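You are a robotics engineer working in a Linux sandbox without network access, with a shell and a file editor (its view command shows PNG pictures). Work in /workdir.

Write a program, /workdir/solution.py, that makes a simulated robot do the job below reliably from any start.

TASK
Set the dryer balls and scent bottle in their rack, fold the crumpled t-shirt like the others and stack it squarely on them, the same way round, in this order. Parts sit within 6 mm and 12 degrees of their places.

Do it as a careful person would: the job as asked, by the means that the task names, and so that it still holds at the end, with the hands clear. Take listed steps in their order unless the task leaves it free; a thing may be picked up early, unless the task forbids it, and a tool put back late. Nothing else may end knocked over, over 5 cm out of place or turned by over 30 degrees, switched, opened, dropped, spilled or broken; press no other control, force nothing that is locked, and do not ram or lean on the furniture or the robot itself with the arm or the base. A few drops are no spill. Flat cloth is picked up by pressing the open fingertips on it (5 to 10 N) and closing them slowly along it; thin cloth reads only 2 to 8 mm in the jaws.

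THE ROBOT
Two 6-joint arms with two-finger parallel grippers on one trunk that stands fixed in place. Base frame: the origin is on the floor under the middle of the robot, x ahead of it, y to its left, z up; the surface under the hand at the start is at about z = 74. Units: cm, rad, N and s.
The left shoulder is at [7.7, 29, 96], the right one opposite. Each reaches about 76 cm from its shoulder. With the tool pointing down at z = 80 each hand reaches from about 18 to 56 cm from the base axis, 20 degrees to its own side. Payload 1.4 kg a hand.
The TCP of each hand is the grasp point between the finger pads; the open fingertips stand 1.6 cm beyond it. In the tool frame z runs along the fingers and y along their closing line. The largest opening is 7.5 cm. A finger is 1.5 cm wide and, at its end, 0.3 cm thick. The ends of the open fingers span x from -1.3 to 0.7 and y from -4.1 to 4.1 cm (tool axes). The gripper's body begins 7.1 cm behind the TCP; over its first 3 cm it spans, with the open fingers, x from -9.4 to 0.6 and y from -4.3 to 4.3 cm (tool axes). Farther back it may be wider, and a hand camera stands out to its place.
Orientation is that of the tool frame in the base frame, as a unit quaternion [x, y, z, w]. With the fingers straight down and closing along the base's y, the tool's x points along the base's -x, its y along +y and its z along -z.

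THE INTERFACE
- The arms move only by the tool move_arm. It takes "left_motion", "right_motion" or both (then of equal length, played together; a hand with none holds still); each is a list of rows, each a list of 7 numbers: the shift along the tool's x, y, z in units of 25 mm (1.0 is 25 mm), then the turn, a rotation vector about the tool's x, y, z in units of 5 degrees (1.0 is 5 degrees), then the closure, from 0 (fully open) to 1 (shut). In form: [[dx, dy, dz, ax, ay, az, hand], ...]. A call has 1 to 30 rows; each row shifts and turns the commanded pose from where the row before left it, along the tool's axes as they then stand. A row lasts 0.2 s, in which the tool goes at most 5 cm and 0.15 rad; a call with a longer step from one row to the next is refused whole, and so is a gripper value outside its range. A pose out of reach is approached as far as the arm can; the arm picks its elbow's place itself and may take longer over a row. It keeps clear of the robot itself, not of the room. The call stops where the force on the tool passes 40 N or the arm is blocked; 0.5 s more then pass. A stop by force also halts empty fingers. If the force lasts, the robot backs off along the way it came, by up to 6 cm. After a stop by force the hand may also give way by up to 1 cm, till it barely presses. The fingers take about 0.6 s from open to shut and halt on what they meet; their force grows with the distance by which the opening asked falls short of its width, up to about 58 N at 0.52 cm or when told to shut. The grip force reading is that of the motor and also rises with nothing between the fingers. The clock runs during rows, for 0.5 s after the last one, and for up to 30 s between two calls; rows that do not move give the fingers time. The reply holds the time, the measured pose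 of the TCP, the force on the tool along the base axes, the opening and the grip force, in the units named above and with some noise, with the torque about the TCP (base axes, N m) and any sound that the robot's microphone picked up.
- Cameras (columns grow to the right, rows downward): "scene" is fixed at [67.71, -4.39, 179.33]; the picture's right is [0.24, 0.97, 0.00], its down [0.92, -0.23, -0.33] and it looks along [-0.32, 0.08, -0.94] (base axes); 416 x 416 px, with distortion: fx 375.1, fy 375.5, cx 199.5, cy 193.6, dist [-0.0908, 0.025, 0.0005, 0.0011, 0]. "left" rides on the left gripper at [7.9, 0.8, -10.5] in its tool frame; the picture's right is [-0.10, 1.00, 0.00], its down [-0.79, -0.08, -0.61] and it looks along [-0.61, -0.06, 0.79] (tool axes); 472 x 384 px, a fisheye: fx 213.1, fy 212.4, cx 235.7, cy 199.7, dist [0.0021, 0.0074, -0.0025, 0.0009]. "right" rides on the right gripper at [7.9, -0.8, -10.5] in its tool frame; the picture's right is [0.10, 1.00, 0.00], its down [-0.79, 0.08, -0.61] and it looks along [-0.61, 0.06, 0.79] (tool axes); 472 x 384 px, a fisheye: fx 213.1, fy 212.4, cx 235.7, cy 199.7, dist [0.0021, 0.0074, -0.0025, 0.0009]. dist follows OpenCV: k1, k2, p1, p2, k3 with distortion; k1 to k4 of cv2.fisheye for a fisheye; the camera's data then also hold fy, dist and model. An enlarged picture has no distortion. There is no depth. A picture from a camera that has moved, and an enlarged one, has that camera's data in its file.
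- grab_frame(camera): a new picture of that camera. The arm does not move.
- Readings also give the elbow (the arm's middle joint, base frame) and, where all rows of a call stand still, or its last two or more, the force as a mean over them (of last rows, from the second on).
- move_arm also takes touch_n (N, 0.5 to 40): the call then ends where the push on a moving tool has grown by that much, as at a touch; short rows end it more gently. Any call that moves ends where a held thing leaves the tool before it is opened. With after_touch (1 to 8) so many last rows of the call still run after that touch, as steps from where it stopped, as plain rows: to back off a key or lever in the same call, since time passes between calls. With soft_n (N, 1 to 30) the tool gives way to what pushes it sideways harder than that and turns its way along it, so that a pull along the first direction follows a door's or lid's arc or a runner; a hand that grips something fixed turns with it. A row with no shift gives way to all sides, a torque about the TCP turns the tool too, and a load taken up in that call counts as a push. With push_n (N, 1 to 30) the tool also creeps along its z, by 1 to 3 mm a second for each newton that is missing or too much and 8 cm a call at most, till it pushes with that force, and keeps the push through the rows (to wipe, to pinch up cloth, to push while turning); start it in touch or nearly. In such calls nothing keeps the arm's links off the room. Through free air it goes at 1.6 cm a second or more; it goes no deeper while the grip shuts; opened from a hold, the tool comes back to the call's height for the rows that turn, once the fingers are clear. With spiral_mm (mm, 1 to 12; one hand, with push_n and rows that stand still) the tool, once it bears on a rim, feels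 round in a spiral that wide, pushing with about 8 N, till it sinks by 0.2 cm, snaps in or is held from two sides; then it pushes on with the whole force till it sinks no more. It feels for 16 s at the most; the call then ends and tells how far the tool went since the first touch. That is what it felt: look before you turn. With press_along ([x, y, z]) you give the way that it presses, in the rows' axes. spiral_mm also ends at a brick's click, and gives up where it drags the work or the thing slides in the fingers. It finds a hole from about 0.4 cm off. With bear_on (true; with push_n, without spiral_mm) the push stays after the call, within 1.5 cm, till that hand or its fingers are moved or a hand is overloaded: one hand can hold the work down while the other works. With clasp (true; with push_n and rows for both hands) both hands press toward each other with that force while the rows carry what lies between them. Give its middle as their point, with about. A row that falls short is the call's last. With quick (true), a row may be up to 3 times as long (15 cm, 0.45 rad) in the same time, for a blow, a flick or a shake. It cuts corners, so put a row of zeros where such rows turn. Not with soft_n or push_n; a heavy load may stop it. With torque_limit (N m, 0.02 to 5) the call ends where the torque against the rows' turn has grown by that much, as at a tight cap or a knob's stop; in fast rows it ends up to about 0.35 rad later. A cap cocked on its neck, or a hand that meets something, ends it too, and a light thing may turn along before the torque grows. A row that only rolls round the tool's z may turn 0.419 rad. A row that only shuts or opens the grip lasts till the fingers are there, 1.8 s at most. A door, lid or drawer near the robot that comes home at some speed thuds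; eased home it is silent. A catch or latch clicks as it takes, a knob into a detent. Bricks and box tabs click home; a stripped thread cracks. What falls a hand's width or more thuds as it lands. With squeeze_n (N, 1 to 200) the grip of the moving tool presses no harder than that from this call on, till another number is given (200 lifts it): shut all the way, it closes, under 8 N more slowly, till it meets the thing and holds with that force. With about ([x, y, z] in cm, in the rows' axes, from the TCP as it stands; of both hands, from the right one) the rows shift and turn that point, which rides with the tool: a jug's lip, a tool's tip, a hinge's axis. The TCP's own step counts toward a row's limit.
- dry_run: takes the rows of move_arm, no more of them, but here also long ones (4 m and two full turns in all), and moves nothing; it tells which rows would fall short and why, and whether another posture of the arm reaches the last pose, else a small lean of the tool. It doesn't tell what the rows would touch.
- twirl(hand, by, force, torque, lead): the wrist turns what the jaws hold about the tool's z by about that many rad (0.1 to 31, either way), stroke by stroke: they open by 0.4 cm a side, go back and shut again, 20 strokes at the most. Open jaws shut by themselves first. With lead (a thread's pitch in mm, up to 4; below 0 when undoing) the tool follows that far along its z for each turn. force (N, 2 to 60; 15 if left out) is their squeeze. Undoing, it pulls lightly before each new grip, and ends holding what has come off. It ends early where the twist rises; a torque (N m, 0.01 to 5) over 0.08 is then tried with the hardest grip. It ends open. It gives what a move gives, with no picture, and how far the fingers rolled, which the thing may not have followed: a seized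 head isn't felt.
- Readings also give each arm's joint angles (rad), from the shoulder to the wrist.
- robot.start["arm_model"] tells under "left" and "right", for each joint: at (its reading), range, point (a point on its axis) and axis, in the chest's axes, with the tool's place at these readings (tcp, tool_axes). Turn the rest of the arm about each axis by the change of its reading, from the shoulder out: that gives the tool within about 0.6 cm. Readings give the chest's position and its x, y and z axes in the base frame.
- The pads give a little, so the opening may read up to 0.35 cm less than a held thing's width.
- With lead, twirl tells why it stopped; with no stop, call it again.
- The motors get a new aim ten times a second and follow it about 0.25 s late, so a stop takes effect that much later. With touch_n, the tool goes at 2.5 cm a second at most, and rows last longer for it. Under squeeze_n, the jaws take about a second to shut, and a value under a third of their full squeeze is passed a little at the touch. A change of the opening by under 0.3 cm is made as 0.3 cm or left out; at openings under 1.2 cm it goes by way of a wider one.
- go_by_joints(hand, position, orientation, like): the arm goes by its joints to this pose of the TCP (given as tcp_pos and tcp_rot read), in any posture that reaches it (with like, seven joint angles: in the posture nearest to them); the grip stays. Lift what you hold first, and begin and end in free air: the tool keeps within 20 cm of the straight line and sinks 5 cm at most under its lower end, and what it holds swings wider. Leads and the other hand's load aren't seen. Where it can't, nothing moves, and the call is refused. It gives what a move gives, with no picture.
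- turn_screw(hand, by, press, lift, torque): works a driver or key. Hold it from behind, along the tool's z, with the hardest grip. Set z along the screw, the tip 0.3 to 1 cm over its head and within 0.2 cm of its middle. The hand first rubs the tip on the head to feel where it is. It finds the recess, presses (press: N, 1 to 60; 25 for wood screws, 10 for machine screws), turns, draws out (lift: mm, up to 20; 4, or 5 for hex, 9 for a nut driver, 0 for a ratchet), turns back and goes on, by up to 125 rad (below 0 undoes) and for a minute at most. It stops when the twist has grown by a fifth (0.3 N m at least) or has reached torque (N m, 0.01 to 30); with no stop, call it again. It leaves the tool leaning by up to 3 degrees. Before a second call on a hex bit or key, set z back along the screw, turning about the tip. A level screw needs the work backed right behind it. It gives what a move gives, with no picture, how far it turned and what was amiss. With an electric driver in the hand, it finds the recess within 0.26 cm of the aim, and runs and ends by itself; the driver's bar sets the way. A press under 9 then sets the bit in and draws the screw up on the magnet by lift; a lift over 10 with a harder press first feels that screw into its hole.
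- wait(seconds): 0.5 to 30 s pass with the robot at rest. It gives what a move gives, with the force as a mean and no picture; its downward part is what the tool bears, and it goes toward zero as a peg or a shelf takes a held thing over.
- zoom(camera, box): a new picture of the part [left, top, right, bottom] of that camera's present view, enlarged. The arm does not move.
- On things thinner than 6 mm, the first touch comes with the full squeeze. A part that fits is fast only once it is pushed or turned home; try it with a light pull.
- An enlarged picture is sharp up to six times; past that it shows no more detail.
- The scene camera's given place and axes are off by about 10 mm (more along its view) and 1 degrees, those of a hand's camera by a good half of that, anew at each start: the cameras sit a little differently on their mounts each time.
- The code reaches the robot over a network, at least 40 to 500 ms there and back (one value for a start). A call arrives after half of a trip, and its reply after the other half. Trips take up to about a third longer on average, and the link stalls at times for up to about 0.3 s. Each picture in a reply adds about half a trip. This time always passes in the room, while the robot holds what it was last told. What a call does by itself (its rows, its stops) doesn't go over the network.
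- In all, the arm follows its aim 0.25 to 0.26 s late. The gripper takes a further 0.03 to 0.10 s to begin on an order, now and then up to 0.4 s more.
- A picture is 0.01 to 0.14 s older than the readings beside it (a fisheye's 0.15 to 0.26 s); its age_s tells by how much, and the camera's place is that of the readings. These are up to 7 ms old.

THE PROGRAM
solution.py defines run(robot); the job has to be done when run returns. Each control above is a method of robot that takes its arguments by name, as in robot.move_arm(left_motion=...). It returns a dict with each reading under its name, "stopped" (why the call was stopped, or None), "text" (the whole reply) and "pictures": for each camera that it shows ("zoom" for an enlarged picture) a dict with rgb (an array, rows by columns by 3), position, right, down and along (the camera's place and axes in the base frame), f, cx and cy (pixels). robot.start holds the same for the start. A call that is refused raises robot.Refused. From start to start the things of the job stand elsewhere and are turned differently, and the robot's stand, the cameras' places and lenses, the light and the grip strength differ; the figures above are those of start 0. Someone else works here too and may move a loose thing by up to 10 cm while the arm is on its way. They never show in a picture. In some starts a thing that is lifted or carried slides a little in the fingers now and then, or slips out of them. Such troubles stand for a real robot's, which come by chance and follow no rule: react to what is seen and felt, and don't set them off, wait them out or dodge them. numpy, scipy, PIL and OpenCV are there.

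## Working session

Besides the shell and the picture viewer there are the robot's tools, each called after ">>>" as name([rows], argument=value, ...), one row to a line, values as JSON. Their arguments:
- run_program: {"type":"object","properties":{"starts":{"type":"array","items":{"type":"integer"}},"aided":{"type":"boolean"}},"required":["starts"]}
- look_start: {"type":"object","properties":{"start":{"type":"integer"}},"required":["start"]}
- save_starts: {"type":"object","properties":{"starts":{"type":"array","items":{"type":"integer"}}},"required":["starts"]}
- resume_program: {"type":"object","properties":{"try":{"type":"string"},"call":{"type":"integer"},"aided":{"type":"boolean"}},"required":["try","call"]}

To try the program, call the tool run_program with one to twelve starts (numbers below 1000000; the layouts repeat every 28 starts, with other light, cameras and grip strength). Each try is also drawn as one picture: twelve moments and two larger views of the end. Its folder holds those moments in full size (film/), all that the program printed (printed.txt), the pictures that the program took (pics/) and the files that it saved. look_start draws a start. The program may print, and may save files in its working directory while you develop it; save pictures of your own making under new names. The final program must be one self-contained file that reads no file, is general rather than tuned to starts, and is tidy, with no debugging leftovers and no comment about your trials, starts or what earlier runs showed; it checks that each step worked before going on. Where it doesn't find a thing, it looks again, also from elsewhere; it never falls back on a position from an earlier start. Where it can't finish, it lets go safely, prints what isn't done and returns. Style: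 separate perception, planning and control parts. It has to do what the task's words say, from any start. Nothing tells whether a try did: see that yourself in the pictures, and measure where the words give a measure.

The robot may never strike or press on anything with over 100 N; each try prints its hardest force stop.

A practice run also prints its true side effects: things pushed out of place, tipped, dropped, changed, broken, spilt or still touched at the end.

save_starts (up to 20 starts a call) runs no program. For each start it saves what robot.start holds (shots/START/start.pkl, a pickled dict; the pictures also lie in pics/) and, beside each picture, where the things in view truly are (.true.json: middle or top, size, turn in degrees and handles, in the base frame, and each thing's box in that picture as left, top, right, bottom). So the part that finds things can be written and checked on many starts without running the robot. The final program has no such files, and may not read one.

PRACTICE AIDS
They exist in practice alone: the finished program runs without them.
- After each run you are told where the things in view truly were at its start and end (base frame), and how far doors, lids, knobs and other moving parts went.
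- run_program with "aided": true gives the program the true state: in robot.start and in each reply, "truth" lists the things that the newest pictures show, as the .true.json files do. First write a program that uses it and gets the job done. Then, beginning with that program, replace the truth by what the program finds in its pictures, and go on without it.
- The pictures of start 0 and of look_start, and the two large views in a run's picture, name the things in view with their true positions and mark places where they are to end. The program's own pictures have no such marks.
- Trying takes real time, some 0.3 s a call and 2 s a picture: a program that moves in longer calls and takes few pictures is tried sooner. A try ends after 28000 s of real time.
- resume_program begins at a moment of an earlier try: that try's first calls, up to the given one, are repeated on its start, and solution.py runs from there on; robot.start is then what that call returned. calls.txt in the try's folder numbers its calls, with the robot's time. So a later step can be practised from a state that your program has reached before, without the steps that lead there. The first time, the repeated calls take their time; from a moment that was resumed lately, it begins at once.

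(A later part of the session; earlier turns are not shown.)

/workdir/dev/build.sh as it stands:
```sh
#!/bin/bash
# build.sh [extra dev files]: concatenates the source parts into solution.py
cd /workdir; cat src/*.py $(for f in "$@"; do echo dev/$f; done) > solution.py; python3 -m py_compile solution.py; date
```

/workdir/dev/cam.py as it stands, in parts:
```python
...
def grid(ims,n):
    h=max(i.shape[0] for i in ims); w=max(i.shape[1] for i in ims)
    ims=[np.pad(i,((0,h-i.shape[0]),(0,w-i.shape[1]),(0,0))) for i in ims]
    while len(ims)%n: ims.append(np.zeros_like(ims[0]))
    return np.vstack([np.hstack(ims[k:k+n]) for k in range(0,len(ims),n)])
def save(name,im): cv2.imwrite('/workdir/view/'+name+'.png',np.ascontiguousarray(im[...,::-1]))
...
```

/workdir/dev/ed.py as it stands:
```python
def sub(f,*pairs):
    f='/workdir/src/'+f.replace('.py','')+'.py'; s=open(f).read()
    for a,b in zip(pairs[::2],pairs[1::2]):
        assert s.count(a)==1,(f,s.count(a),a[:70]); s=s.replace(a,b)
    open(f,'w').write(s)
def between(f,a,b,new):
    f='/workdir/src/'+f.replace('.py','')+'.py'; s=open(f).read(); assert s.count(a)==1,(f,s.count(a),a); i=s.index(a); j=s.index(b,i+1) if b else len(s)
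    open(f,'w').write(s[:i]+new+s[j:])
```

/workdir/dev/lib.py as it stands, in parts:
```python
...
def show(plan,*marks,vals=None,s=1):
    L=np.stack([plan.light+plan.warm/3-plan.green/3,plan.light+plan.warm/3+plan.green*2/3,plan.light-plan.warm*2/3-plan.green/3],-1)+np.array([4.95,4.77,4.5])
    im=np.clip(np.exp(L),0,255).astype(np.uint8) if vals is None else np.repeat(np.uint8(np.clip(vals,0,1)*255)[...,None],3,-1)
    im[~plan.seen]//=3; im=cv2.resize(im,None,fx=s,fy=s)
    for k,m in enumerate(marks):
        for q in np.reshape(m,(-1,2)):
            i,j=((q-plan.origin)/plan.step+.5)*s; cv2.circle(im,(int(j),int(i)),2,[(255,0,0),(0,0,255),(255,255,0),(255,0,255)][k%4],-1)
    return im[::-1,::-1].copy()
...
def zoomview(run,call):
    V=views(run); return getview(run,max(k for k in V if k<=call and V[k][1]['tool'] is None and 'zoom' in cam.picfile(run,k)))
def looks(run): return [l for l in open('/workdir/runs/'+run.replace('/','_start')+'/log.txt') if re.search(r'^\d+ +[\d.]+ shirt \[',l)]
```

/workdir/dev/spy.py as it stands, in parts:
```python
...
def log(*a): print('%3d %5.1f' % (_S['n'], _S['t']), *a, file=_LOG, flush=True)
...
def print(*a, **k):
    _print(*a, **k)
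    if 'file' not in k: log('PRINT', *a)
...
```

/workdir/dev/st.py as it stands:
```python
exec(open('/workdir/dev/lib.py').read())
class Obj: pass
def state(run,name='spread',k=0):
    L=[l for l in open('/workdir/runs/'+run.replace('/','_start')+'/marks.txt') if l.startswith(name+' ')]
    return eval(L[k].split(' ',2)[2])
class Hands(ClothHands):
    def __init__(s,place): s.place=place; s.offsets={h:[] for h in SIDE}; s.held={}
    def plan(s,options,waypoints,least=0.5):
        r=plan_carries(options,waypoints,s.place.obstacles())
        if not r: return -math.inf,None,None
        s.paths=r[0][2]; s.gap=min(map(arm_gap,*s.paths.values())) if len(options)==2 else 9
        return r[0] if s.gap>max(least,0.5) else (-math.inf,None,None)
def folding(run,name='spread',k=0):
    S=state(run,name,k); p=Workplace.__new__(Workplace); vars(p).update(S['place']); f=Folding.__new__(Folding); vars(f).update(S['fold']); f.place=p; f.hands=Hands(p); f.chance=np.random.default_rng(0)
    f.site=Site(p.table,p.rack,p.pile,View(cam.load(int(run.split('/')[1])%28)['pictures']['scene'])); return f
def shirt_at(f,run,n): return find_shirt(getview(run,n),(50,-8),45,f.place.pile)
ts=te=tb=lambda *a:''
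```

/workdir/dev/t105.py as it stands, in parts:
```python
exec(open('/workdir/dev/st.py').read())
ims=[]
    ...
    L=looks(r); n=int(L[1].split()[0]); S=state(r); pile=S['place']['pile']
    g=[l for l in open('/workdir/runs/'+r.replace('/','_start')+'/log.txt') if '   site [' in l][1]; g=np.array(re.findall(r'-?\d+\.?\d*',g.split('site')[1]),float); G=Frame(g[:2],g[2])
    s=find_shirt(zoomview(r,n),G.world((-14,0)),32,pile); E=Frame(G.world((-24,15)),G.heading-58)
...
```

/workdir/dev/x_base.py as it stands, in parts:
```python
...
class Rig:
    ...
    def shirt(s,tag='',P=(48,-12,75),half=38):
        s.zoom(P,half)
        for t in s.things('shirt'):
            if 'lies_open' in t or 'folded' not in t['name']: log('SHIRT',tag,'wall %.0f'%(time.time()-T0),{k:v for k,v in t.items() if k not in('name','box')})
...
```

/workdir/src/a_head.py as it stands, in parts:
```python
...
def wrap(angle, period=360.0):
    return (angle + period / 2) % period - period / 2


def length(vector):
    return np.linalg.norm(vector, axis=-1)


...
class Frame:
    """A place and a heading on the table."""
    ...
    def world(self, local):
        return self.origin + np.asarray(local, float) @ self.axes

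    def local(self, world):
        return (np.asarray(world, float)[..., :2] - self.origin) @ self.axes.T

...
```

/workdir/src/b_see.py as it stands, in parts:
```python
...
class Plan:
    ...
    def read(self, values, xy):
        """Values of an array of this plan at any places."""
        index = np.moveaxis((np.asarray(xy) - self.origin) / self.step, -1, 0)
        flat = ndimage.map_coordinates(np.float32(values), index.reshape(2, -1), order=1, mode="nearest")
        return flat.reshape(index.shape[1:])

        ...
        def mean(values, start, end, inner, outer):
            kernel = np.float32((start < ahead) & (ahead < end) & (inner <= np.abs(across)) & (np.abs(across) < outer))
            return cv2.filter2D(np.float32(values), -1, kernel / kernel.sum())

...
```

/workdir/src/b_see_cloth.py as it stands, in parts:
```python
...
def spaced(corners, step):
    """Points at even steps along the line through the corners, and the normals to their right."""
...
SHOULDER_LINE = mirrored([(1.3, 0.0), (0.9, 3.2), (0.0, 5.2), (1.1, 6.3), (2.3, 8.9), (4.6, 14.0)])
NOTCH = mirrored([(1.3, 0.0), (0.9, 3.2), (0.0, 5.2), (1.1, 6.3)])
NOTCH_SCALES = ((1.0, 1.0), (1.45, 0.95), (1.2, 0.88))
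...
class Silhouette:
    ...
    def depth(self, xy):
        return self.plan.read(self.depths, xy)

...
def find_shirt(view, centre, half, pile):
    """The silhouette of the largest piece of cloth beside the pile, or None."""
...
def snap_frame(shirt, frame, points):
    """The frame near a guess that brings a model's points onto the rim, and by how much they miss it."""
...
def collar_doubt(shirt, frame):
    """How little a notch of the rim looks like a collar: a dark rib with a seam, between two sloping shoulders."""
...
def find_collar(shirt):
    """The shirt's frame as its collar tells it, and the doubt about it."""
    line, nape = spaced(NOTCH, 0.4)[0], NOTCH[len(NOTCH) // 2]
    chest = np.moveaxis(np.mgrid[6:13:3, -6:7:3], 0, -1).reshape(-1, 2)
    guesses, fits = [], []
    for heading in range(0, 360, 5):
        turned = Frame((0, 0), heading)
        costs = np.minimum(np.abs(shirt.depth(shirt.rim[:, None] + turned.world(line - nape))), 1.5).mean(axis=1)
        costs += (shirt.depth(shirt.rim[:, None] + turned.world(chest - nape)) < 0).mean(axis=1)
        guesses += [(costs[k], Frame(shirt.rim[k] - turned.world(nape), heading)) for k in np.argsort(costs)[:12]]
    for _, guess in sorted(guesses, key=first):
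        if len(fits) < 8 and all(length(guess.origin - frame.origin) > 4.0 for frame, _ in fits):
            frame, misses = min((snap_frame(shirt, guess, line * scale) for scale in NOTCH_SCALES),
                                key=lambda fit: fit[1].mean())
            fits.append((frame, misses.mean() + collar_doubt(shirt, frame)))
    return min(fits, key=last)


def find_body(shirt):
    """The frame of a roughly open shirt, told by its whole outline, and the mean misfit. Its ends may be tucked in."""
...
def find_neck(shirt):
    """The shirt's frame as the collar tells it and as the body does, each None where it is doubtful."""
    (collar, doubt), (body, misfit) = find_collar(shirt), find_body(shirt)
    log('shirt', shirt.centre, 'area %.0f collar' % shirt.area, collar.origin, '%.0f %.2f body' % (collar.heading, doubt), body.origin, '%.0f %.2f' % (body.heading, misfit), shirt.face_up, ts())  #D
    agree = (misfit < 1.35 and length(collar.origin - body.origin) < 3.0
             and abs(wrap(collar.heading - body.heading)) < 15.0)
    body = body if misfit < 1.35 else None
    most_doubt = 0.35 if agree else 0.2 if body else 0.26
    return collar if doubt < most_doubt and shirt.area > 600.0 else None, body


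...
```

```bash
cd /workdir; for d in runs/072_* runs/071_* runs/070_* runs/069_*; do [ -f $d/calls.txt ] && echo $d $(tail -1 $d/calls.txt | cut -c1-50) "|" $(grep -c "anew" $d/printed.txt) $(tail -1 $d/printed.txt | cut -c1-60); done; cat src/z_run.py; sed -n 296,332p src/h_fold.py; grep -n "def lies_flat" -A22 src/b_see_cloth.py; grep -n "class Site" -A95 src/e_plan_cloth.py
```

```text
runs/072_start1000 352 579.9 s zoom | 0 Done.
runs/072_start1001 339 537.9 s zoom | 0 Done.
runs/072_start1002 779 1228.1 s zoom | 0 Done.
runs/072_start1003 1020 1867.9 s zoom | 2 Done.
runs/072_start1004 424 731.4 s zoom | 0 Done.
runs/072_start1005 344 569.0 s zoom | 0 Done.
runs/072_start1006 330 467.7 s zoom | 0 Done.
runs/072_start1007 1325 2002.6 s move_arm | 2 CRASH Cap('cap') [('travel', 1787), ('move', 1765), ('_send'
runs/072_start1008 1344 2001.4 s move_arm | 2 CRASH Cap('cap') [('travel', 1787), ('move', 1765), ('_send'
runs/072_start1009 351 502.1 s zoom | 0 Done.
runs/072_start1010 326 499.3 s zoom | 0 Done.
runs/072_start1011 1385 1996.4 s zoom | 3 Done.
runs/071_start116 666 772.7 s grab_frame | 0 Not done: the bottle not in the rack
runs/071_start120 28 43.7 s go_by_joints | 0 Not done: finding the rack (the arm fell short of a pose)
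runs/071_start147 945 1493.8 s zoom | 2 Done.
runs/071_start159 315 544.5 s zoom | 0 Done.
runs/071_start164 1184 1500.3 s move_arm | 0 CRASH Cap('cap') [('shift', 1765), ('move', 1747), ('_send',
runs/071_start169 374 554.9 s zoom | 0 Done.
runs/071_start174 849 1501.0 s move_arm | 1 CRASH Cap('cap') [('shift', 1765), ('move', 1747), ('_send',
runs/071_start188 812 1356.2 s zoom | 1 Done.
runs/071_start195 345 566.3 s zoom | 0 Done.
runs/071_start204 943 1051.1 s grab_frame | 0 Not done: the bottle not in the rack
runs/071_start234 362 515.9 s zoom | 0 Done.
runs/071_start36 335 553.0 s zoom | 0 Done.
def run(robot):
    robot = spy(robot)  #D
    place, undone = Workplace(robot), {}
    racking = Racking(place)
    for name, stage in (("finding the rack", place.find_table_and_rack), ("racking", racking.run),
                        ("folding", Folding(place, racking).run), ("racking", racking.mend)):
        try:
            undone[name] = stage() or []
        except Exception as trouble:  # whatever has gone wrong, the hands let go safely
            import traceback; log('EXC', traceback.format_exc()[-400:])  #D
            undone[name] = [f"{name} ({trouble})"]
            place.arms.let_go_gently()
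            if place.rack is None:
                break
    place.arms.park()
    undone = sum(undone.values(), [])
    print("Not done: " + "; ".join(undone) if undone else "Done.")
        if not any(self.tug(shirt, hold.spots[0], 8.0 * unit(way)) for way in (100, 130, 70)):
            raise Trouble("the hands cannot reach the heap")

    def fetch(self, shirt):
        """Drags a shirt that two hands cannot take toward the middle of the free table."""
        way = self.site.middle - shirt.centre + self.chance.normal(0.0, 3.0, 2)
        spots = [spot for spots in outer_spots(shirt, self.chance)
                 for spot in sorted(spots, key=lambda spot: -spot @ way)]
        if not any(self.tug(shirt, spot, way * (1.0 + 6.0 / length(way))) for spot in spots):
            raise Trouble("the hands cannot reach the shirt")

    def tug(self, shirt, corner, way):
        """Draws a corner along the table. Gives whether an arm can do so."""
        log('  tug', way)  #D
        waypoints = [Waypoint(at(corner + share * way, TABLE_Z + 2.0), 0.0, None) for share in (0.1, 0.5, 1.0)]
        return self.lead(shirt, corner, waypoints)

    def reverse(self, shirt):
        """Brings the shirt's right end over to the left, where both hands reach it. Gives whether an arm can do so."""
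        log('  reversal')  #D
        end = self.site.for_lay[LAY_AWAY][0].world((-19.0, 17.0))
        return any(self.lead(shirt, corner, reversal_waypoints(corner, end))
                   for corner in sorted(shirt.corners(), key=last)[:3])

    def lead(self, shirt, corner, waypoints):
        """Leads a corner through the waypoints with either hand. Gives whether an arm can do so."""
        slack = 50 + 20 * min(self.mishaps, 2)
        options = {hand: self.edge_options(hand, shirt, corner, 0.9, slack) for hand in SIDE}
        pinches = self.hands.plan_alone(options, waypoints)
        if pinches:
            self.hands.pinch(shirt, pinches, 3.0)
            self.hands.carry({hand: waypoints for hand in pinches})
            self.hands.release(unit(angle_of(waypoints[-1].point - waypoints[-2].point)), 3.0)
        return bool(pinches)

    def plan_lay(self, options, goals, lay, width=0.0, least_gap=TIGHT_GAP):
        """The pinches and the goal of the first lay that the arms can make."""
185:def lies_flat(shirt, frame, leeway):
186-    """Whether the body and the sleeves lie spread out. What is folded in later may be curled a little."""
187-    hem = np.array([shirt.end(frame, across) for across in (-9.0, -4.5, 0.0, 4.5, 9.0)])
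188-    sides = np.abs([shirt.sides(frame, ahead) for ahead in (25.0, 30.0, 35.0, hem.min() - 4.0)]) - BODY_HALF
189-    across = frame.local(shirt.rim)[:, 1]
190-    faults = (np.ptp(hem) / 3.0, np.abs(hem - SHIRT_LENGTH - 1.0).max() / 2.7, sides.max() / 2.6, -sides.min() / 3.3,
191-              (22.0 - min(across.max(), -across.min())) / 5.5)
192-    log('   flat? hem', hem, 'sides', sides.ravel(), 'area %.0f' % shirt.area, np.array(faults))  #D
193-    return max(faults) < leeway
194-
195-
196-def follow_neck(shirt, frame):
197-    """The frame of a shirt whose neck may have shifted a little, while its hem has stayed."""
198-    neck, misses = snap_frame(shirt, frame, spaced(NECK_LINE, 0.6)[0])
199-    if misses.mean() > 0.45 or length(neck.origin - frame.origin) > 4.0:
200-        return frame
201-    return Frame(neck.origin, angle_of(frame.world((SHIRT_LENGTH - 3.0, 0.0)) - neck.origin))
202-
203-
204-def find_crease(view, frame, stations, side):
205-    """The points (in the frame) where the cloth ends on one side, at those stations along the axis that are in view."""
206-    plan = Plan(view, frame.world((np.mean(stations), 11.0 * side)), np.ptp(stations) / 2 + 9.0, CLOTH_Z, 0.2)
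207-    depths, clear, points = depth_map(plan, cloth_mask(plan)), ndimage.binary_erosion(plan.seen, iterations=3), []
275:class Site:
276-    """Chooses where on the table the shirt is laid: clear of the rack and the pile, in reach and in view."""
277-
278-    def __init__(self, table, rack, pile, camera):
279-        self.table, self.rack, self.pile, self.camera = table, rack, pile, camera
280-        self.for_folding = self._best((20, 42), self._folding_margins)
281-        self.for_lay = {LAY_AWAY: self._best((46, 75), self._shaking_margins),
282-                        LAY_FAR_AWAY: self._best((55, 78), self._drawing_margins)}
283-        self.slanted = {turn: self._slanted(turn) for turn in (1, -1)}
284-        self.middle = self.for_lay[LAY_AWAY][0].world((-14.0, 0.0))
285-
286-    def goals(self, hold):
287-        """The frames in which the lay by a hold may end, the best first."""
288-        return self.slanted.get(hold.turn, []) * (hold.lay == LAY_AWAY) + self.for_lay[hold.lay][:3]
289-
290-    def suits(self, frame):
291-        """Whether a flat shirt can be folded where it lies."""
292-        grid = [(*f.origin, f.heading) for f in (frame, self.for_folding[0])]
293-        here, best = self._scores(np.array(grid), self._folding_margins)
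294-        log('   suits %.1f %.1f' % (here, best))  #D
295-        return here > min(best, 0.0) - 3.5 and frame.origin[0] > self.table.near + 0.3
296-
297-    @staticmethod
298-    def _scores(grid, margins):
299-        """The softened least margin of each frame in a grid of x, y and heading."""
300-        c, s = (wave(np.radians(grid[:, 2:])) for wave in (np.cos, np.sin))
301-
302-        def world(points):
303-            x, y = np.reshape(points, (-1, 2)).T
304-            return grid[:, None, :2] + np.stack([c * x - s * y, s * x + c * y], axis=-1)
305-
306-        terms = np.array([term.min(axis=1) for term in margins(world)])
307-        return -1.5 * np.log(np.exp(-np.maximum(terms, -40) / 1.5).sum(axis=0)) - 0.015 * np.abs(wrap(grid[:, 2] - 5))
308-
309-    def _best(self, x_range, margins, headings=LAY_HEADINGS):
310-        grid = np.array(list(itertools.product(np.arange(*x_range, 1.5), np.arange(-48.0, 20.0, 1.5), headings)))
311-        frames = []
312-        for index in np.argsort(-self._scores(grid, margins))[:600]:
313-            distances = (length((grid[index] - (*frame.origin, frame.heading)) * (1, 1, 0.3)) for frame in frames)
314-            if len(frames) < 5 and all(distance > 3.0 for distance in distances):
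315-                if not frames: log('   site', grid[index], self._scores(grid[index:index + 1], margins))  #D
316-                frames.append(Frame(grid[index, :2], grid[index, 2]))
317-        return frames
318-
319-    def _slanted(self, turn):
320-        """Frames for a lay away from the robot that are turned to one side as far as there is room."""
321-        frames = [self._best((55, 70), self._shaking_margins, [turn * slant])[0] for slant in SLANTS]
322-        scores = self._scores(np.array([(*frame.origin, frame.heading) for frame in frames]), self._shaking_margins)
323-        return [frame for frame, score in zip(frames, scores) if score > -3.3][:2]
324-
325-    def _room(self, points):
326-        return np.minimum(self.rack.distance(points, RACK_SIZE), self.pile.distance(points, PILE_SIZE)) - 1.0
327-
328-    def _in_view(self, points):
329-        pixels = self.camera.pixels(at(points, TABLE_Z))
330-        return 0.3 * np.minimum(pixels, self.camera.lit.shape[::-1] - pixels).min(axis=-1) + 3.0
331-
332-    def _shaking_margins(self, world):
333-        """For the frame in which a lay away from the robot ends."""
334-        cover = np.array([(x, y) for x in (-28, -19, -10, 0) for y in (-1, -0.5, 0, 0.5, 1)]) * (1, 21)
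335-        cover[:5, 1] *= 0.55
336-        yield self._room(world(cover))
337-        yield self._in_view(world(cover))
338-        yield world([(-29, -8), (-29, 8)])[..., 0] - max(self.table.near + 1.0, 24.0)
339-        yield self.table.far - world(cover[-5:])[..., 0]
340-        for hand, side in SIDE.items():
341-            yield 67.5 - stretch(hand, world((0.0, side * SHAKE_WIDTH / 2)))
342-            yield world((LAY_AWAY[0][0], side * SHAKE_WIDTH / 2))[..., 0] - 25.0
343-
344-    def _drawing_margins(self, world):
345-        """For the frame in which a lay ends that draws the shirt out lengthwise by its hem."""
346-        cover = SHIRT_COVER - (SHIRT_LENGTH, 0.0)
347-        yield self._room(world(cover)) + 1.0
348-        yield self._in_view(world(cover[::2]))
349-        yield 0.7 * (world(cover)[..., 0] - self.table.near - 1.0)
350-        yield self.table.far - world(cover)[..., 0]
351-        for hand, side in SIDE.items():
352-            yield 2.0 * (69.0 - stretch(hand, world((0.0, side * BODY_HALF))))
353-            start = world((LAY_FAR_AWAY[0][0], side * BODY_HALF))
354-            yield np.minimum(start[..., 0] - 29.0, 68.0 - stretch(hand, start))
355-
356-    def _folding_margins(self, world):
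357-        """For the frame of the flat shirt."""
358-        yield self._room(world(SHIRT_COVER))
359-        yield self._in_view(world(SHIRT_COVER[::2]))
360-        yield world([(2.0, -NECK_GRIP), (2.0, NECK_GRIP)])[..., 0] - 26.0
361-        yield 2.0 * (world(SHOULDER_LINE)[..., 0] - self.table.near - 2.0)
362-        yield self.table.far - world(SHIRT_COVER[::2])[..., 0]
363-        for side in (1, -1):
364-            flap = world([(38.0, 15.0 * side), (38.0, 0.0)])
365-            yield np.max([((65.5, 69.5) - stretch(hand, flap)).min(axis=1, keepdims=True) for hand in SIDE], axis=0)
366-        for hand, side in SIDE.items():
367-            yield 73.0 - stretch(hand, world((LAY_TOWARD[0][0], side * SHOULDER_GRIP)))
368-            yield 66.0 - stretch(hand, world([(31.0, side * NECK_GRIP), (2.0, side * NECK_GRIP)]))
```

```bash
cd /workdir; cat > dev/t106.py <<'EOF'
exec(open('/workdir/dev/st.py').read())
import glob
def find_shoulders(shirt):
    line = spaced(SHOULDER_LINE, 1.0)[0]; nape = NOTCH[len(NOTCH)//2]
    guesses=[]
    chest = np.moveaxis(np.mgrid[6:13:3, -6:7:3], 0, -1).reshape(-1, 2)
    for heading in range(0,360,5):
        t=Frame((0,0),heading)
        costs=np.minimum(np.abs(shirt.depth(shirt.rim[:,None]+t.world(line-nape))),2.5).mean(axis=1)
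        costs += (shirt.depth(shirt.rim[:, None] + t.world(chest - nape)) < 0).mean(axis=1)
        k=costs.argmin(); guesses.append((costs[k],Frame(shirt.rim[k]-t.world(nape),heading)))
    out=[]
    for c,g in sorted(guesses,key=first)[:10]:
        f,m=snap_frame(shirt,g,line); out.append((m.mean(),f))
    return sorted(out,key=first)
for r in ['061/13','071/174','071/164','071/147','071/188']+['072/%d'%k for k in range(1000,1012)]:
  try:
    L=looks(r); n=int(L[1].split()[0]); S=state(r); pile=S['place']['pile']
    g=[l for l in open('/workdir/runs/'+r.replace('/','_start')+'/log.txt') if '   site [' in l][1]; g=np.array(re.findall(r'-?\d+\.?\d*',g.split('site')[1]),float); G=Frame(g[:2],g[2])
    s=find_shirt(zoomview(r,n),G.world((-14,0)),32,pile)
    c,d=find_collar(s); m,f=find_shoulders(s)[0]
    print(r,'area %.0f'%s.area,'collar',G.local(c.origin).round(1),'%.0f %.2f'%(wrap(c.heading-G.heading),d),'| shoulders',G.local(f.origin).round(1),'%.0f miss %.2f doubt %.2f'%(wrap(f.heading-G.heading),m,collar_doubt(s,f)), 'body %.2f'%find_body(s)[1])
  except Exception as e: print(r,'ERR',e)
EOF
python dev/t106.py 2>&1 | tail -20; grep -n "SHOULDER_LINE =" -A3 src/*.py; grep -n "^NOTCH" -A3 src/*.py
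```

```text
061/13 area 926 collar [ -2.3 -17.4] 123 0.36 | shoulders [-19.4  15.1] -85 miss 0.37 doubt 0.16 body 1.82
071/174 area 947 collar [ 5.  -6.5] -175 0.39 | shoulders [4.8 4.8] -169 miss 0.54 doubt 0.13 body 1.53
071/164 area 1109 collar [-25.6  14.1] -59 0.05 | shoulders [-25.4  14.2] -57 miss 0.13 doubt 0.00 body 1.48
071/147 area 1265 collar [-24.4  14.1] -56 0.07 | shoulders [-24.1  14. ] -56 miss 0.16 doubt 0.00 body 0.99
071/188 area 1235 collar [-23.6  14.3] -55 0.08 | shoulders [-23.4  14.2] -56 miss 0.18 doubt 0.00 body 1.17
072/1000 area 1245 collar [-23.8  16.7] -61 0.08 | shoulders [-23.6  16.7] -61 miss 0.15 doubt 0.00 body 1.02
072/1001 area 1218 collar [-23.3  16.5] -61 0.09 | shoulders [-23.1  16.5] -61 miss 0.14 doubt 0.00 body 1.24
072/1002 area 238 collar [-36.8  -8.2] 91 0.43 | shoulders [-37.8  -7.9] 89 miss 1.23 doubt 0.14 body 2.76
072/1003 area 1166 collar [-22.7  15.8] -60 0.07 | shoulders [-22.6  15.8] -59 miss 0.10 doubt 0.00 body 1.36
072/1004 area 1000 collar [-24.8  17.1] -60 0.19 | shoulders [-14.3  20.1] -84 miss 0.38 doubt 0.16 body 1.60
072/1005 area 1192 collar [-24.6  15.7] -58 0.09 | shoulders [-24.5  15.7] -58 miss 0.09 doubt 0.00 body 1.20
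072/1006 area 1025 collar [-25.2  17.7] -64 0.11 | shoulders [-14.9  20.4] -86 miss 0.38 doubt 0.11 body 1.66
072/1007 area 1203 collar [-24.9  15.1] -57 0.06 | shoulders [-24.6  15.1] -57 miss 0.17 doubt 0.00 body 1.08
072/1008 area 1049 collar [-16.6 -18.2] 78 0.31 | shoulders [-15.7  20. ] -82 miss 0.32 doubt 0.16 body 1.38
072/1009 area 1064 collar [-24.3  17.2] -63 0.13 | shoulders [-23.6  17.1] -64 miss 0.39 doubt 0.00 body 1.56
072/1010 area 1157 collar [-22.9  15.1] -58 0.06 | shoulders [-22.8  15.1] -58 miss 0.12 doubt 0.00 body 1.26
072/1011 area 1158 collar [-23.   16.9] -63 0.08 | shoulders [-22.5  16.9] -62 miss 0.26 doubt 0.00 body 1.28
src/b_see_cloth.py:18:SHOULDER_LINE = mirrored([(1.3, 0.0), (0.9, 3.2), (0.0, 5.2), (1.1, 6.3), (2.3, 8.9), (4.6, 14.0)])
src/b_see_cloth.py-19-NOTCH = mirrored([(1.3, 0.0), (0.9, 3.2), (0.0, 5.2), (1.1, 6.3)])
src/b_see_cloth.py-20-NOTCH_SCALES = ((1.0, 1.0), (1.45, 0.95), (1.2, 0.88))
src/b_see_cloth.py-21-NECK_LINE = mirrored([(1.3, 0.0), (0.9, 3.2), (0.0, 5.2), (1.1, 6.3), (1.9, 8.0)])
src/b_see_cloth.py:19:NOTCH = mirrored([(1.3, 0.0), (0.9, 3.2), (0.0, 5.2), (1.1, 6.3)])
src/b_see_cloth.py:20:NOTCH_SCALES = ((1.0, 1.0), (1.45, 0.95), (1.2, 0.88))
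src/b_see_cloth.py-21-NECK_LINE = mirrored([(1.3, 0.0), (0.9, 3.2), (0.0, 5.2), (1.1, 6.3), (1.9, 8.0)])
src/b_see_cloth.py-22-SHIRT_OUTLINE = mirrored([(0.0, 0.0), (0.0, 5.2), (4.6, 14.0), (13.0, 23.0),
src/b_see_cloth.py-23-                          (19.0, 20.0), (19.0, 16.0), (42.5, 15.3), (42.5, 0.0)])
```

```bash
cd /workdir; cat > dev/t107.py <<'EOF'
src=open('/workdir/dev/t106.py').read().split('for r in [')[0]
exec(src)
for r in ['061/13','071/174','072/1004','072/1006','072/1008','072/1009']:
    L=looks(r); n=int(L[1].split()[0]); S=state(r); pile=S['place']['pile']
    g=[l for l in open('/workdir/runs/'+r.replace('/','_start')+'/log.txt') if '   site [' in l][1]; g=np.array(re.findall(r'-?\d+\.?\d*',g.split('site')[1]),float); G=Frame(g[:2],g[2])
    s=find_shirt(zoomview(r,n),G.world((-14,0)),32,pile)
    E=Frame(G.world((-24,15.7)),G.heading-59)
    F,mis=snap_frame(s,E,spaced(SHOULDER_LINE,1.)[0]); print(r,'SH',G.local(F.origin).round(1),'%.0f'%wrap(F.heading-G.heading),'%.2f doubt %.2f'%(mis.mean(),collar_doubt(s,F)), s.face_up)
    for sc in NOTCH_SCALES:
        F,mis=snap_frame(s,E,spaced(NOTCH,.4)[0]*sc); print('    N',G.local(F.origin).round(1),'%.0f'%wrap(F.heading-G.heading),'%.2f doubt %.2f'%(mis.mean(),collar_doubt(s,F)))
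    print('   ',[(G.local(f.origin).round(0).tolist(),round(wrap(f.heading-G.heading)),round(m,2),round(collar_doubt(s,f),2)) for m,f in find_shoulders(s)])
EOF
python dev/t107.py 2>&1 | tail -40
```

```text
061/13 SH [-21.   14.7] -80 0.39 doubt 0.16 False
    N [-21.6  14.7] -79 0.22 doubt 0.17
    N [-21.5  15.1] -79 0.35 doubt 0.16
    N [-21.1  14.9] -78 0.28 doubt 0.16
    [([-19.0, 15.0], -85, np.float32(0.37), np.float64(0.16)), ([-10.0, 14.0], -103, np.float32(0.39), np.float64(0.16)), ([-21.0, 15.0], -80, np.float32(0.39), np.float64(0.16)), ([-21.0, 15.0], -80, np.float32(0.39), np.float64(0.16)), ([-11.0, 15.0], -101, np.float32(0.39), np.float64(0.16)), ([-11.0, 15.0], -102, np.float32(0.39), np.float64(0.15)), ([-18.0, 15.0], -88, np.float32(0.39), np.float64(0.16)), ([3.0, -2.0], -174, np.float32(0.66), np.float64(0.16)), ([3.0, -1.0], -172, np.float32(0.66), np.float64(0.15)), ([3.0, 1.0], -165, np.float32(0.67), np.float64(0.19))]
071/174 SH [-19.2  15.2] -88 0.87 doubt 0.00 False
    N [-20.6  15.2] -98 0.34 doubt 0.07
    N [-20.9  15.7] -97 0.44 doubt 0.08
    N [-21.1  15.5] -97 0.33 doubt 0.09
    [([5.0, 5.0], -169, np.float32(0.54), np.float64(0.13)), ([5.0, 5.0], -169, np.float32(0.54), np.float64(0.13)), ([5.0, 5.0], -169, np.float32(0.54), np.float64(0.12)), ([5.0, 5.0], -169, np.float32(0.54), np.float64(0.12)), ([5.0, -4.0], 175, np.float32(0.71), np.float64(0.17)), ([5.0, -5.0], 174, np.float32(0.71), np.float64(0.15)), ([-17.0, -14.0], 43, np.float32(0.75), np.float64(0.19)), ([-17.0, -14.0], 42, np.float32(0.75), np.float64(0.19)), ([-17.0, -14.0], 42, np.float32(0.75), np.float64(0.19)), ([-19.0, 15.0], -88, np.float32(0.87), np.float64(0.0))]
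072/1004 SH [-23.6  16.9] -61 0.46 doubt 0.02 False
    N [-24.7  16.9] -59 0.19 doubt 0.01
    N [-24.9  17.2] -59 0.25 doubt 0.01
    N [-24.8  17.1] -60 0.18 doubt 0.01
    [([-14.0, 20.0], -84, np.float32(0.38), np.float64(0.16)), ([-14.0, 20.0], -84, np.float32(0.38), np.float64(0.16)), ([-15.0, 20.0], -83, np.float32(0.39), np.float64(0.16)), ([-25.0, -13.0], 57, np.float32(0.43), np.float64(0.17)), ([-25.0, -13.0], 57, np.float32(0.43), np.float64(0.17)), ([-25.0, -13.0], 57, np.float32(0.43), np.float64(0.17)), ([-16.0, -17.0], 70, np.float32(0.48), np.float64(0.15)), ([-16.0, -17.0], 71, np.float32(0.48), np.float64(0.14)), ([-12.0, -18.0], 79, np.float32(0.55), np.float64(0.13)), ([-12.0, -18.0], 80, np.float32(0.56), np.float64(0.13))]
072/1006 SH [-24.2  17.7] -66 0.46 doubt 0.00 False
    N [-25.2  17.7] -64 0.11 doubt 0.00
    N [-25.3  18.1] -64 0.25 doubt 0.00
    N [-24.8  18.1] -63 0.21 doubt 0.00
    [([-15.0, 20.0], -86, np.float32(0.38), np.float64(0.11)), ([-15.0, 20.0], -86, np.float32(0.38), np.float64(0.11)), ([-15.0, 20.0], -86, np.float32(0.38), np.float64(0.11)), ([-20.0, -16.0], 68, np.float32(0.45), np.float64(0.15)), ([-20.0, -16.0], 69, np.float32(0.46), np.float64(0.16)), ([-12.0, 20.0], -91, np.float32(0.49), np.float64(0.13)), ([-34.0, 3.0], -3, np.float32(0.55), np.float64(0.05)), ([-28.0, -11.0], 49, np.float32(0.56), np.float64(0.16)), ([-28.0, -11.0], 49, np.float32(0.56), np.float64(0.16)), ([-34.0, 4.0], -8, np.float32(0.6), np.float64(0.03))]
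072/1008 SH [-23.2  17.5] -64 0.28 doubt 0.00 False
    N [-23.7  17.6] -65 0.37 doubt 0.00
    N [-24.3  17.8] -63 0.45 doubt 0.00
    N [-24.5  17.5] -62 0.33 doubt 0.00
    [([-16.0, 20.0], -82, np.float32(0.32), np.float64(0.16)), ([-13.0, 20.0], -87, np.float32(0.33), np.float64(0.16)), ([-13.0, 20.0], -86, np.float32(0.33), np.float64(0.17)), ([-13.0, 20.0], -86, np.float32(0.33), np.float64(0.17)), ([-34.0, 4.0], -13, np.float32(0.47), np.float64(0.15)), ([-28.0, -12.0], 48, np.float32(0.48), np.float64(0.14)), ([-28.0, -12.0], 48, np.float32(0.48), np.float64(0.14)), ([-28.0, -12.0], 48, np.float32(0.48), np.float64(0.14)), ([-19.0, -18.0], 69, np.float32(0.49), np.float64(0.0)), ([-19.0, -18.0], 69, np.float32(0.49), np.float64(0.0))]
072/1009 SH [-23.6  17.1] -64 0.39 doubt 0.00 False
    N [-24.3  17.2] -63 0.13 doubt 0.00
    N [-24.4  17.6] -63 0.25 doubt 0.00
    N [-24.   17.6] -63 0.20 doubt 0.00
    [([-24.0, 17.0], -64, np.float32(0.39), np.float64(0.0)), ([-14.0, 20.0], -84, np.float32(0.43), np.float64(0.13)), ([-14.0, 20.0], -84, np.float32(0.43), np.float64(0.13)), ([-17.0, -17.0], 68, np.float32(0.46), np.float64(0.16)), ([-16.0, -18.0], 70, np.float32(0.46), np.float64(0.15)), ([-13.0, -19.0], 77, np.float32(0.49), np.float64(0.15)), ([-14.0, -18.0], 75, np.float32(0.49), np.float64(0.16)), ([-11.0, 20.0], -90, np.float32(0.51), np.float64(0.14)), ([-11.0, 20.0], -90, np.float32(0.51), np.float64(0.14)), ([-27.0, -12.0], 50, np.float32(0.58), np.float64(0.2))]
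```

```bash
cd /workdir; python - <<'EOF'
import sys; sys.path.insert(0,'/workdir/dev')
from ed import *
sub('b_see_cloth','''        if len(fits) < 8 and all(length(guess.origin - frame.origin) > 4.0 for frame, _ in fits):
            frame, misses = min((snap_frame(shirt, guess, line * scale) for scale in NOTCH_SCALES),
                                key=lambda fit: fit[1].mean())
            fits.append((frame, misses.mean() + collar_doubt(shirt, frame)))
    return min(fits, key=last)
''','''        if len(fits) < 14 and all(length(guess.origin - frame.origin) > 4.0 for frame, _ in fits):
            frame, misses = min((snap_frame(shirt, guess, line * scale) for scale in NOTCH_SCALES),
                                key=lambda fit: fit[1].mean())
            fits.append((frame, misses.mean() + collar_doubt(shirt, frame)))
    best = min(fits[:8], key=last)
    if best[1] < 0.2:
        return best
    # A collar whose notch is out of shape still shows its rib between the two shoulders.
    wide_fits = [snap_frame(shirt, frame, spaced(SHOULDER_LINE, 1.0)[0]) for frame, _ in fits]
    return min([best] + [(frame, 0.6 * misses.mean() + 2.0 * collar_doubt(shirt, frame))
                         for frame, misses in wide_fits], key=last)
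''')
EOF
bash dev/build.sh spy.py >/dev/null 2>&1
cat > dev/t108.py <<'EOF'
exec(open('/workdir/dev/st.py').read())
import pickle
from multiprocessing import Pool
def one(a):
    r,l=a
    try:
        n=int(l.split()[0]); S=state(r); pile=S['place']['pile']
        v=np.array(re.findall(r'-?\d+\.?\d*',l.split('shirt',1)[1]),float)
        s=find_shirt(zoomview(r,n),v[:2],32,pile); c,d=find_collar(s)
        return r,n,v,c,d,s.area
    except Exception as e: return r,l,None,None,str(e),0
jobs=[(r,l) for r in ['061/13','071/174','071/164','071/147','071/188']+['072/%d'%k for k in range(1000,1012)] for l in looks(r)]
print(len(jobs), jobs[1])
res=Pool(8).map(one,jobs); ims=[]
for r,n,v,c,d,area in res:
    if v is None: print('ERR',r,d); continue
    if d<0.26 and v[6]-d>0.03 and v[6]>=0.2:
        print(r,n,'old',v[3:7],'new',c.origin.round(1),'%.0f %.2f'%(c.heading,d),'body',v[7:11],'area %.0f'%area)
        s=find_shirt(zoomview(r,n),v[:2],32,state(r)['place']['pile']); ims.append(show(s.plan,c.world(spaced(SHOULDER_LINE,1.)[0]),s=2))
cam.save('a',cam.grid(ims[:16],4))
EOF
timeout 200 python dev/t108.py 2>&1 | tail -40; grep -n "def save" -A3 dev/cam.py
```

```text
291 ('061/13', '226 307.5 shirt [ 52.  -17.5] area 926 collar [ 64.6 -32.6] 128 0.37 body [ 64.3 -33.8] 128 1.83 False TRUE c [ 49.7 -13.3  75.2] open 0.59 neck [35.  -4.  74.2] top 78.2 wall 510\n')
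38:def save(name,im): cv2.imwrite('/workdir/view/'+name+'.png',np.ascontiguousarray(im[...,::-1]))
39-import glob,os
40-def picfile(run,call):
41-    d='/workdir/runs/'+run.replace('/','_start'); fs=sorted((f for f in glob.glob(d+'/pics/*.png') if not os.path.basename(f).startswith('000')),key=lambda f:int(os.path.basename(f).split('_')[0]))
```

```bash
cd /workdir; pkill -f t108.py; nproc; sed -i 's/for l in looks(r)\]/for l in looks(r)[1:5] if float(re.findall(r"-?\\d+\\.?\\d*",l.split("shirt",1)[1])[6])>=0.2]/; s/res=Pool(8).map(one,jobs)/res=[one(j) for j in jobs[:26]]/' dev/t108.py; OMP_NUM_THREADS=1 OPENBLAS_NUM_THREADS=1 timeout 45 python -u dev/t108.py 2>&1 | tail -30
```

```text
2
26 ('061/13', '261 361.7 shirt [ 53.3 -16.2] area 957 collar [ 61.  -36.5] 83 0.35 body [55.9  6.5] 266 1.68 False TRUE c [ 52.  -11.1  75. ] open 0.61 neck [63.1  5.4 74.7] top 78.4 wall 719\n')
072/1004 236 old [ 73.7   10.2  183.     0.32] new [ 60.3 -19.3] 81 0.26 body [ 62.    20.2  267.     1.31] area 1033
072/1008 196 old [ 58.2  -26.2   86.     0.31] new [40.9  9.4] 301 0.17 body [ 52.8   13.2  269.     1.38] area 1050
072/1009 223 old [31.3   0.1   1.    0.26] new [31.1  0.1] -0 0.21 body [31.2   0.5  -1.    0.23] area 1348
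```

```bash
cd /workdir; export OMP_NUM_THREADS=1 OPENBLAS_NUM_THREADS=1; python dev/wrap.py; bash dev/build.sh spy.py >/dev/null 2>&1; (time timeout 100 python dev/mock.py | tail -5 | cut -c1-200) 2>&1 | tail -9; cat src/*.py | grep -v '#D$' > solution.py; python -m py_compile solution.py && echo compiled; grep -nE '\b(log|mark|keep|spy|ts|te)\(' solution.py; awk 'length>120' solution.py | wc -l; wc -l solution.py; python -m pyflakes solution.py 2>&1 | head; python - <<'EOF'
import ast,collections,re,builtins
s=open('/workdir/solution.py').read(); t=ast.parse(s)
words=collections.Counter(re.findall(r'[A-Za-z_]\w*',s))
defs=set()
for n in ast.walk(t):
    if isinstance(n,(ast.FunctionDef,ast.ClassDef)): defs.add(n.name)
    if isinstance(n,ast.Name) and isinstance(n.ctx,ast.Store): defs.add(n.id)
    if isinstance(n,ast.arg): defs.add(n.arg)
    if isinstance(n,ast.alias): defs.add((n.asname or n.name).split('.')[0])
    if isinstance(n,ast.ExceptHandler) and n.name: defs.add(n.name)
print('unused',[d for d in defs if words[d]==1])
print('undefined',{n.id for n in ast.walk(t) if isinstance(n,ast.Name) and n.id not in defs and not hasattr(builtins,n.id)})
attrs={n.attr for n in ast.walk(t) if isinstance(n,ast.Attribute) and isinstance(n.ctx,ast.Store)}
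print('unknown self attrs',{n.attr for n in ast.walk(t) if isinstance(n,ast.Attribute) and isinstance(n.value,ast.Name) and n.value.id in('self','arms','hands','place','eyes') and n.attr not in defs|attrs})
EOF
```

```text
134 134.0    press {'right': 'r58 0.0/0 0.0/0s 0.0/0s 0.0/0s 0.0/0s 0.1/0s 1.2/0 1.7/0'}
135 135.0    shut [0.2]
136 136.0    carried {'right': (array([ 0., -0.,  0.]), 0.2)}
139 139.0 over [0. 3.] 1.0 
['the shirt does not lie square on the pile'] 20.79830241203308

real	0m22.973s
user	0m22.579s
sys	0m0.379s
compiled
252:    logs = np.log(rgb.astype(np.float32) + 4)
254:    green += 3.0 * np.clip(green - 0.07, 0.0, 0.1) * ramp(logs[..., 1], math.log(228), math.log(244))
1690:        return -1.5 * np.log(np.exp(-np.maximum(terms, -40) / 1.5).sum(axis=0)) - 0.015 * np.abs(wrap(grid[:, 2] - 5))
0
3117 solution.py
python3.13: No module named pyflakes
unused []
undefined set()
unknown self attrs {'remove'}
```

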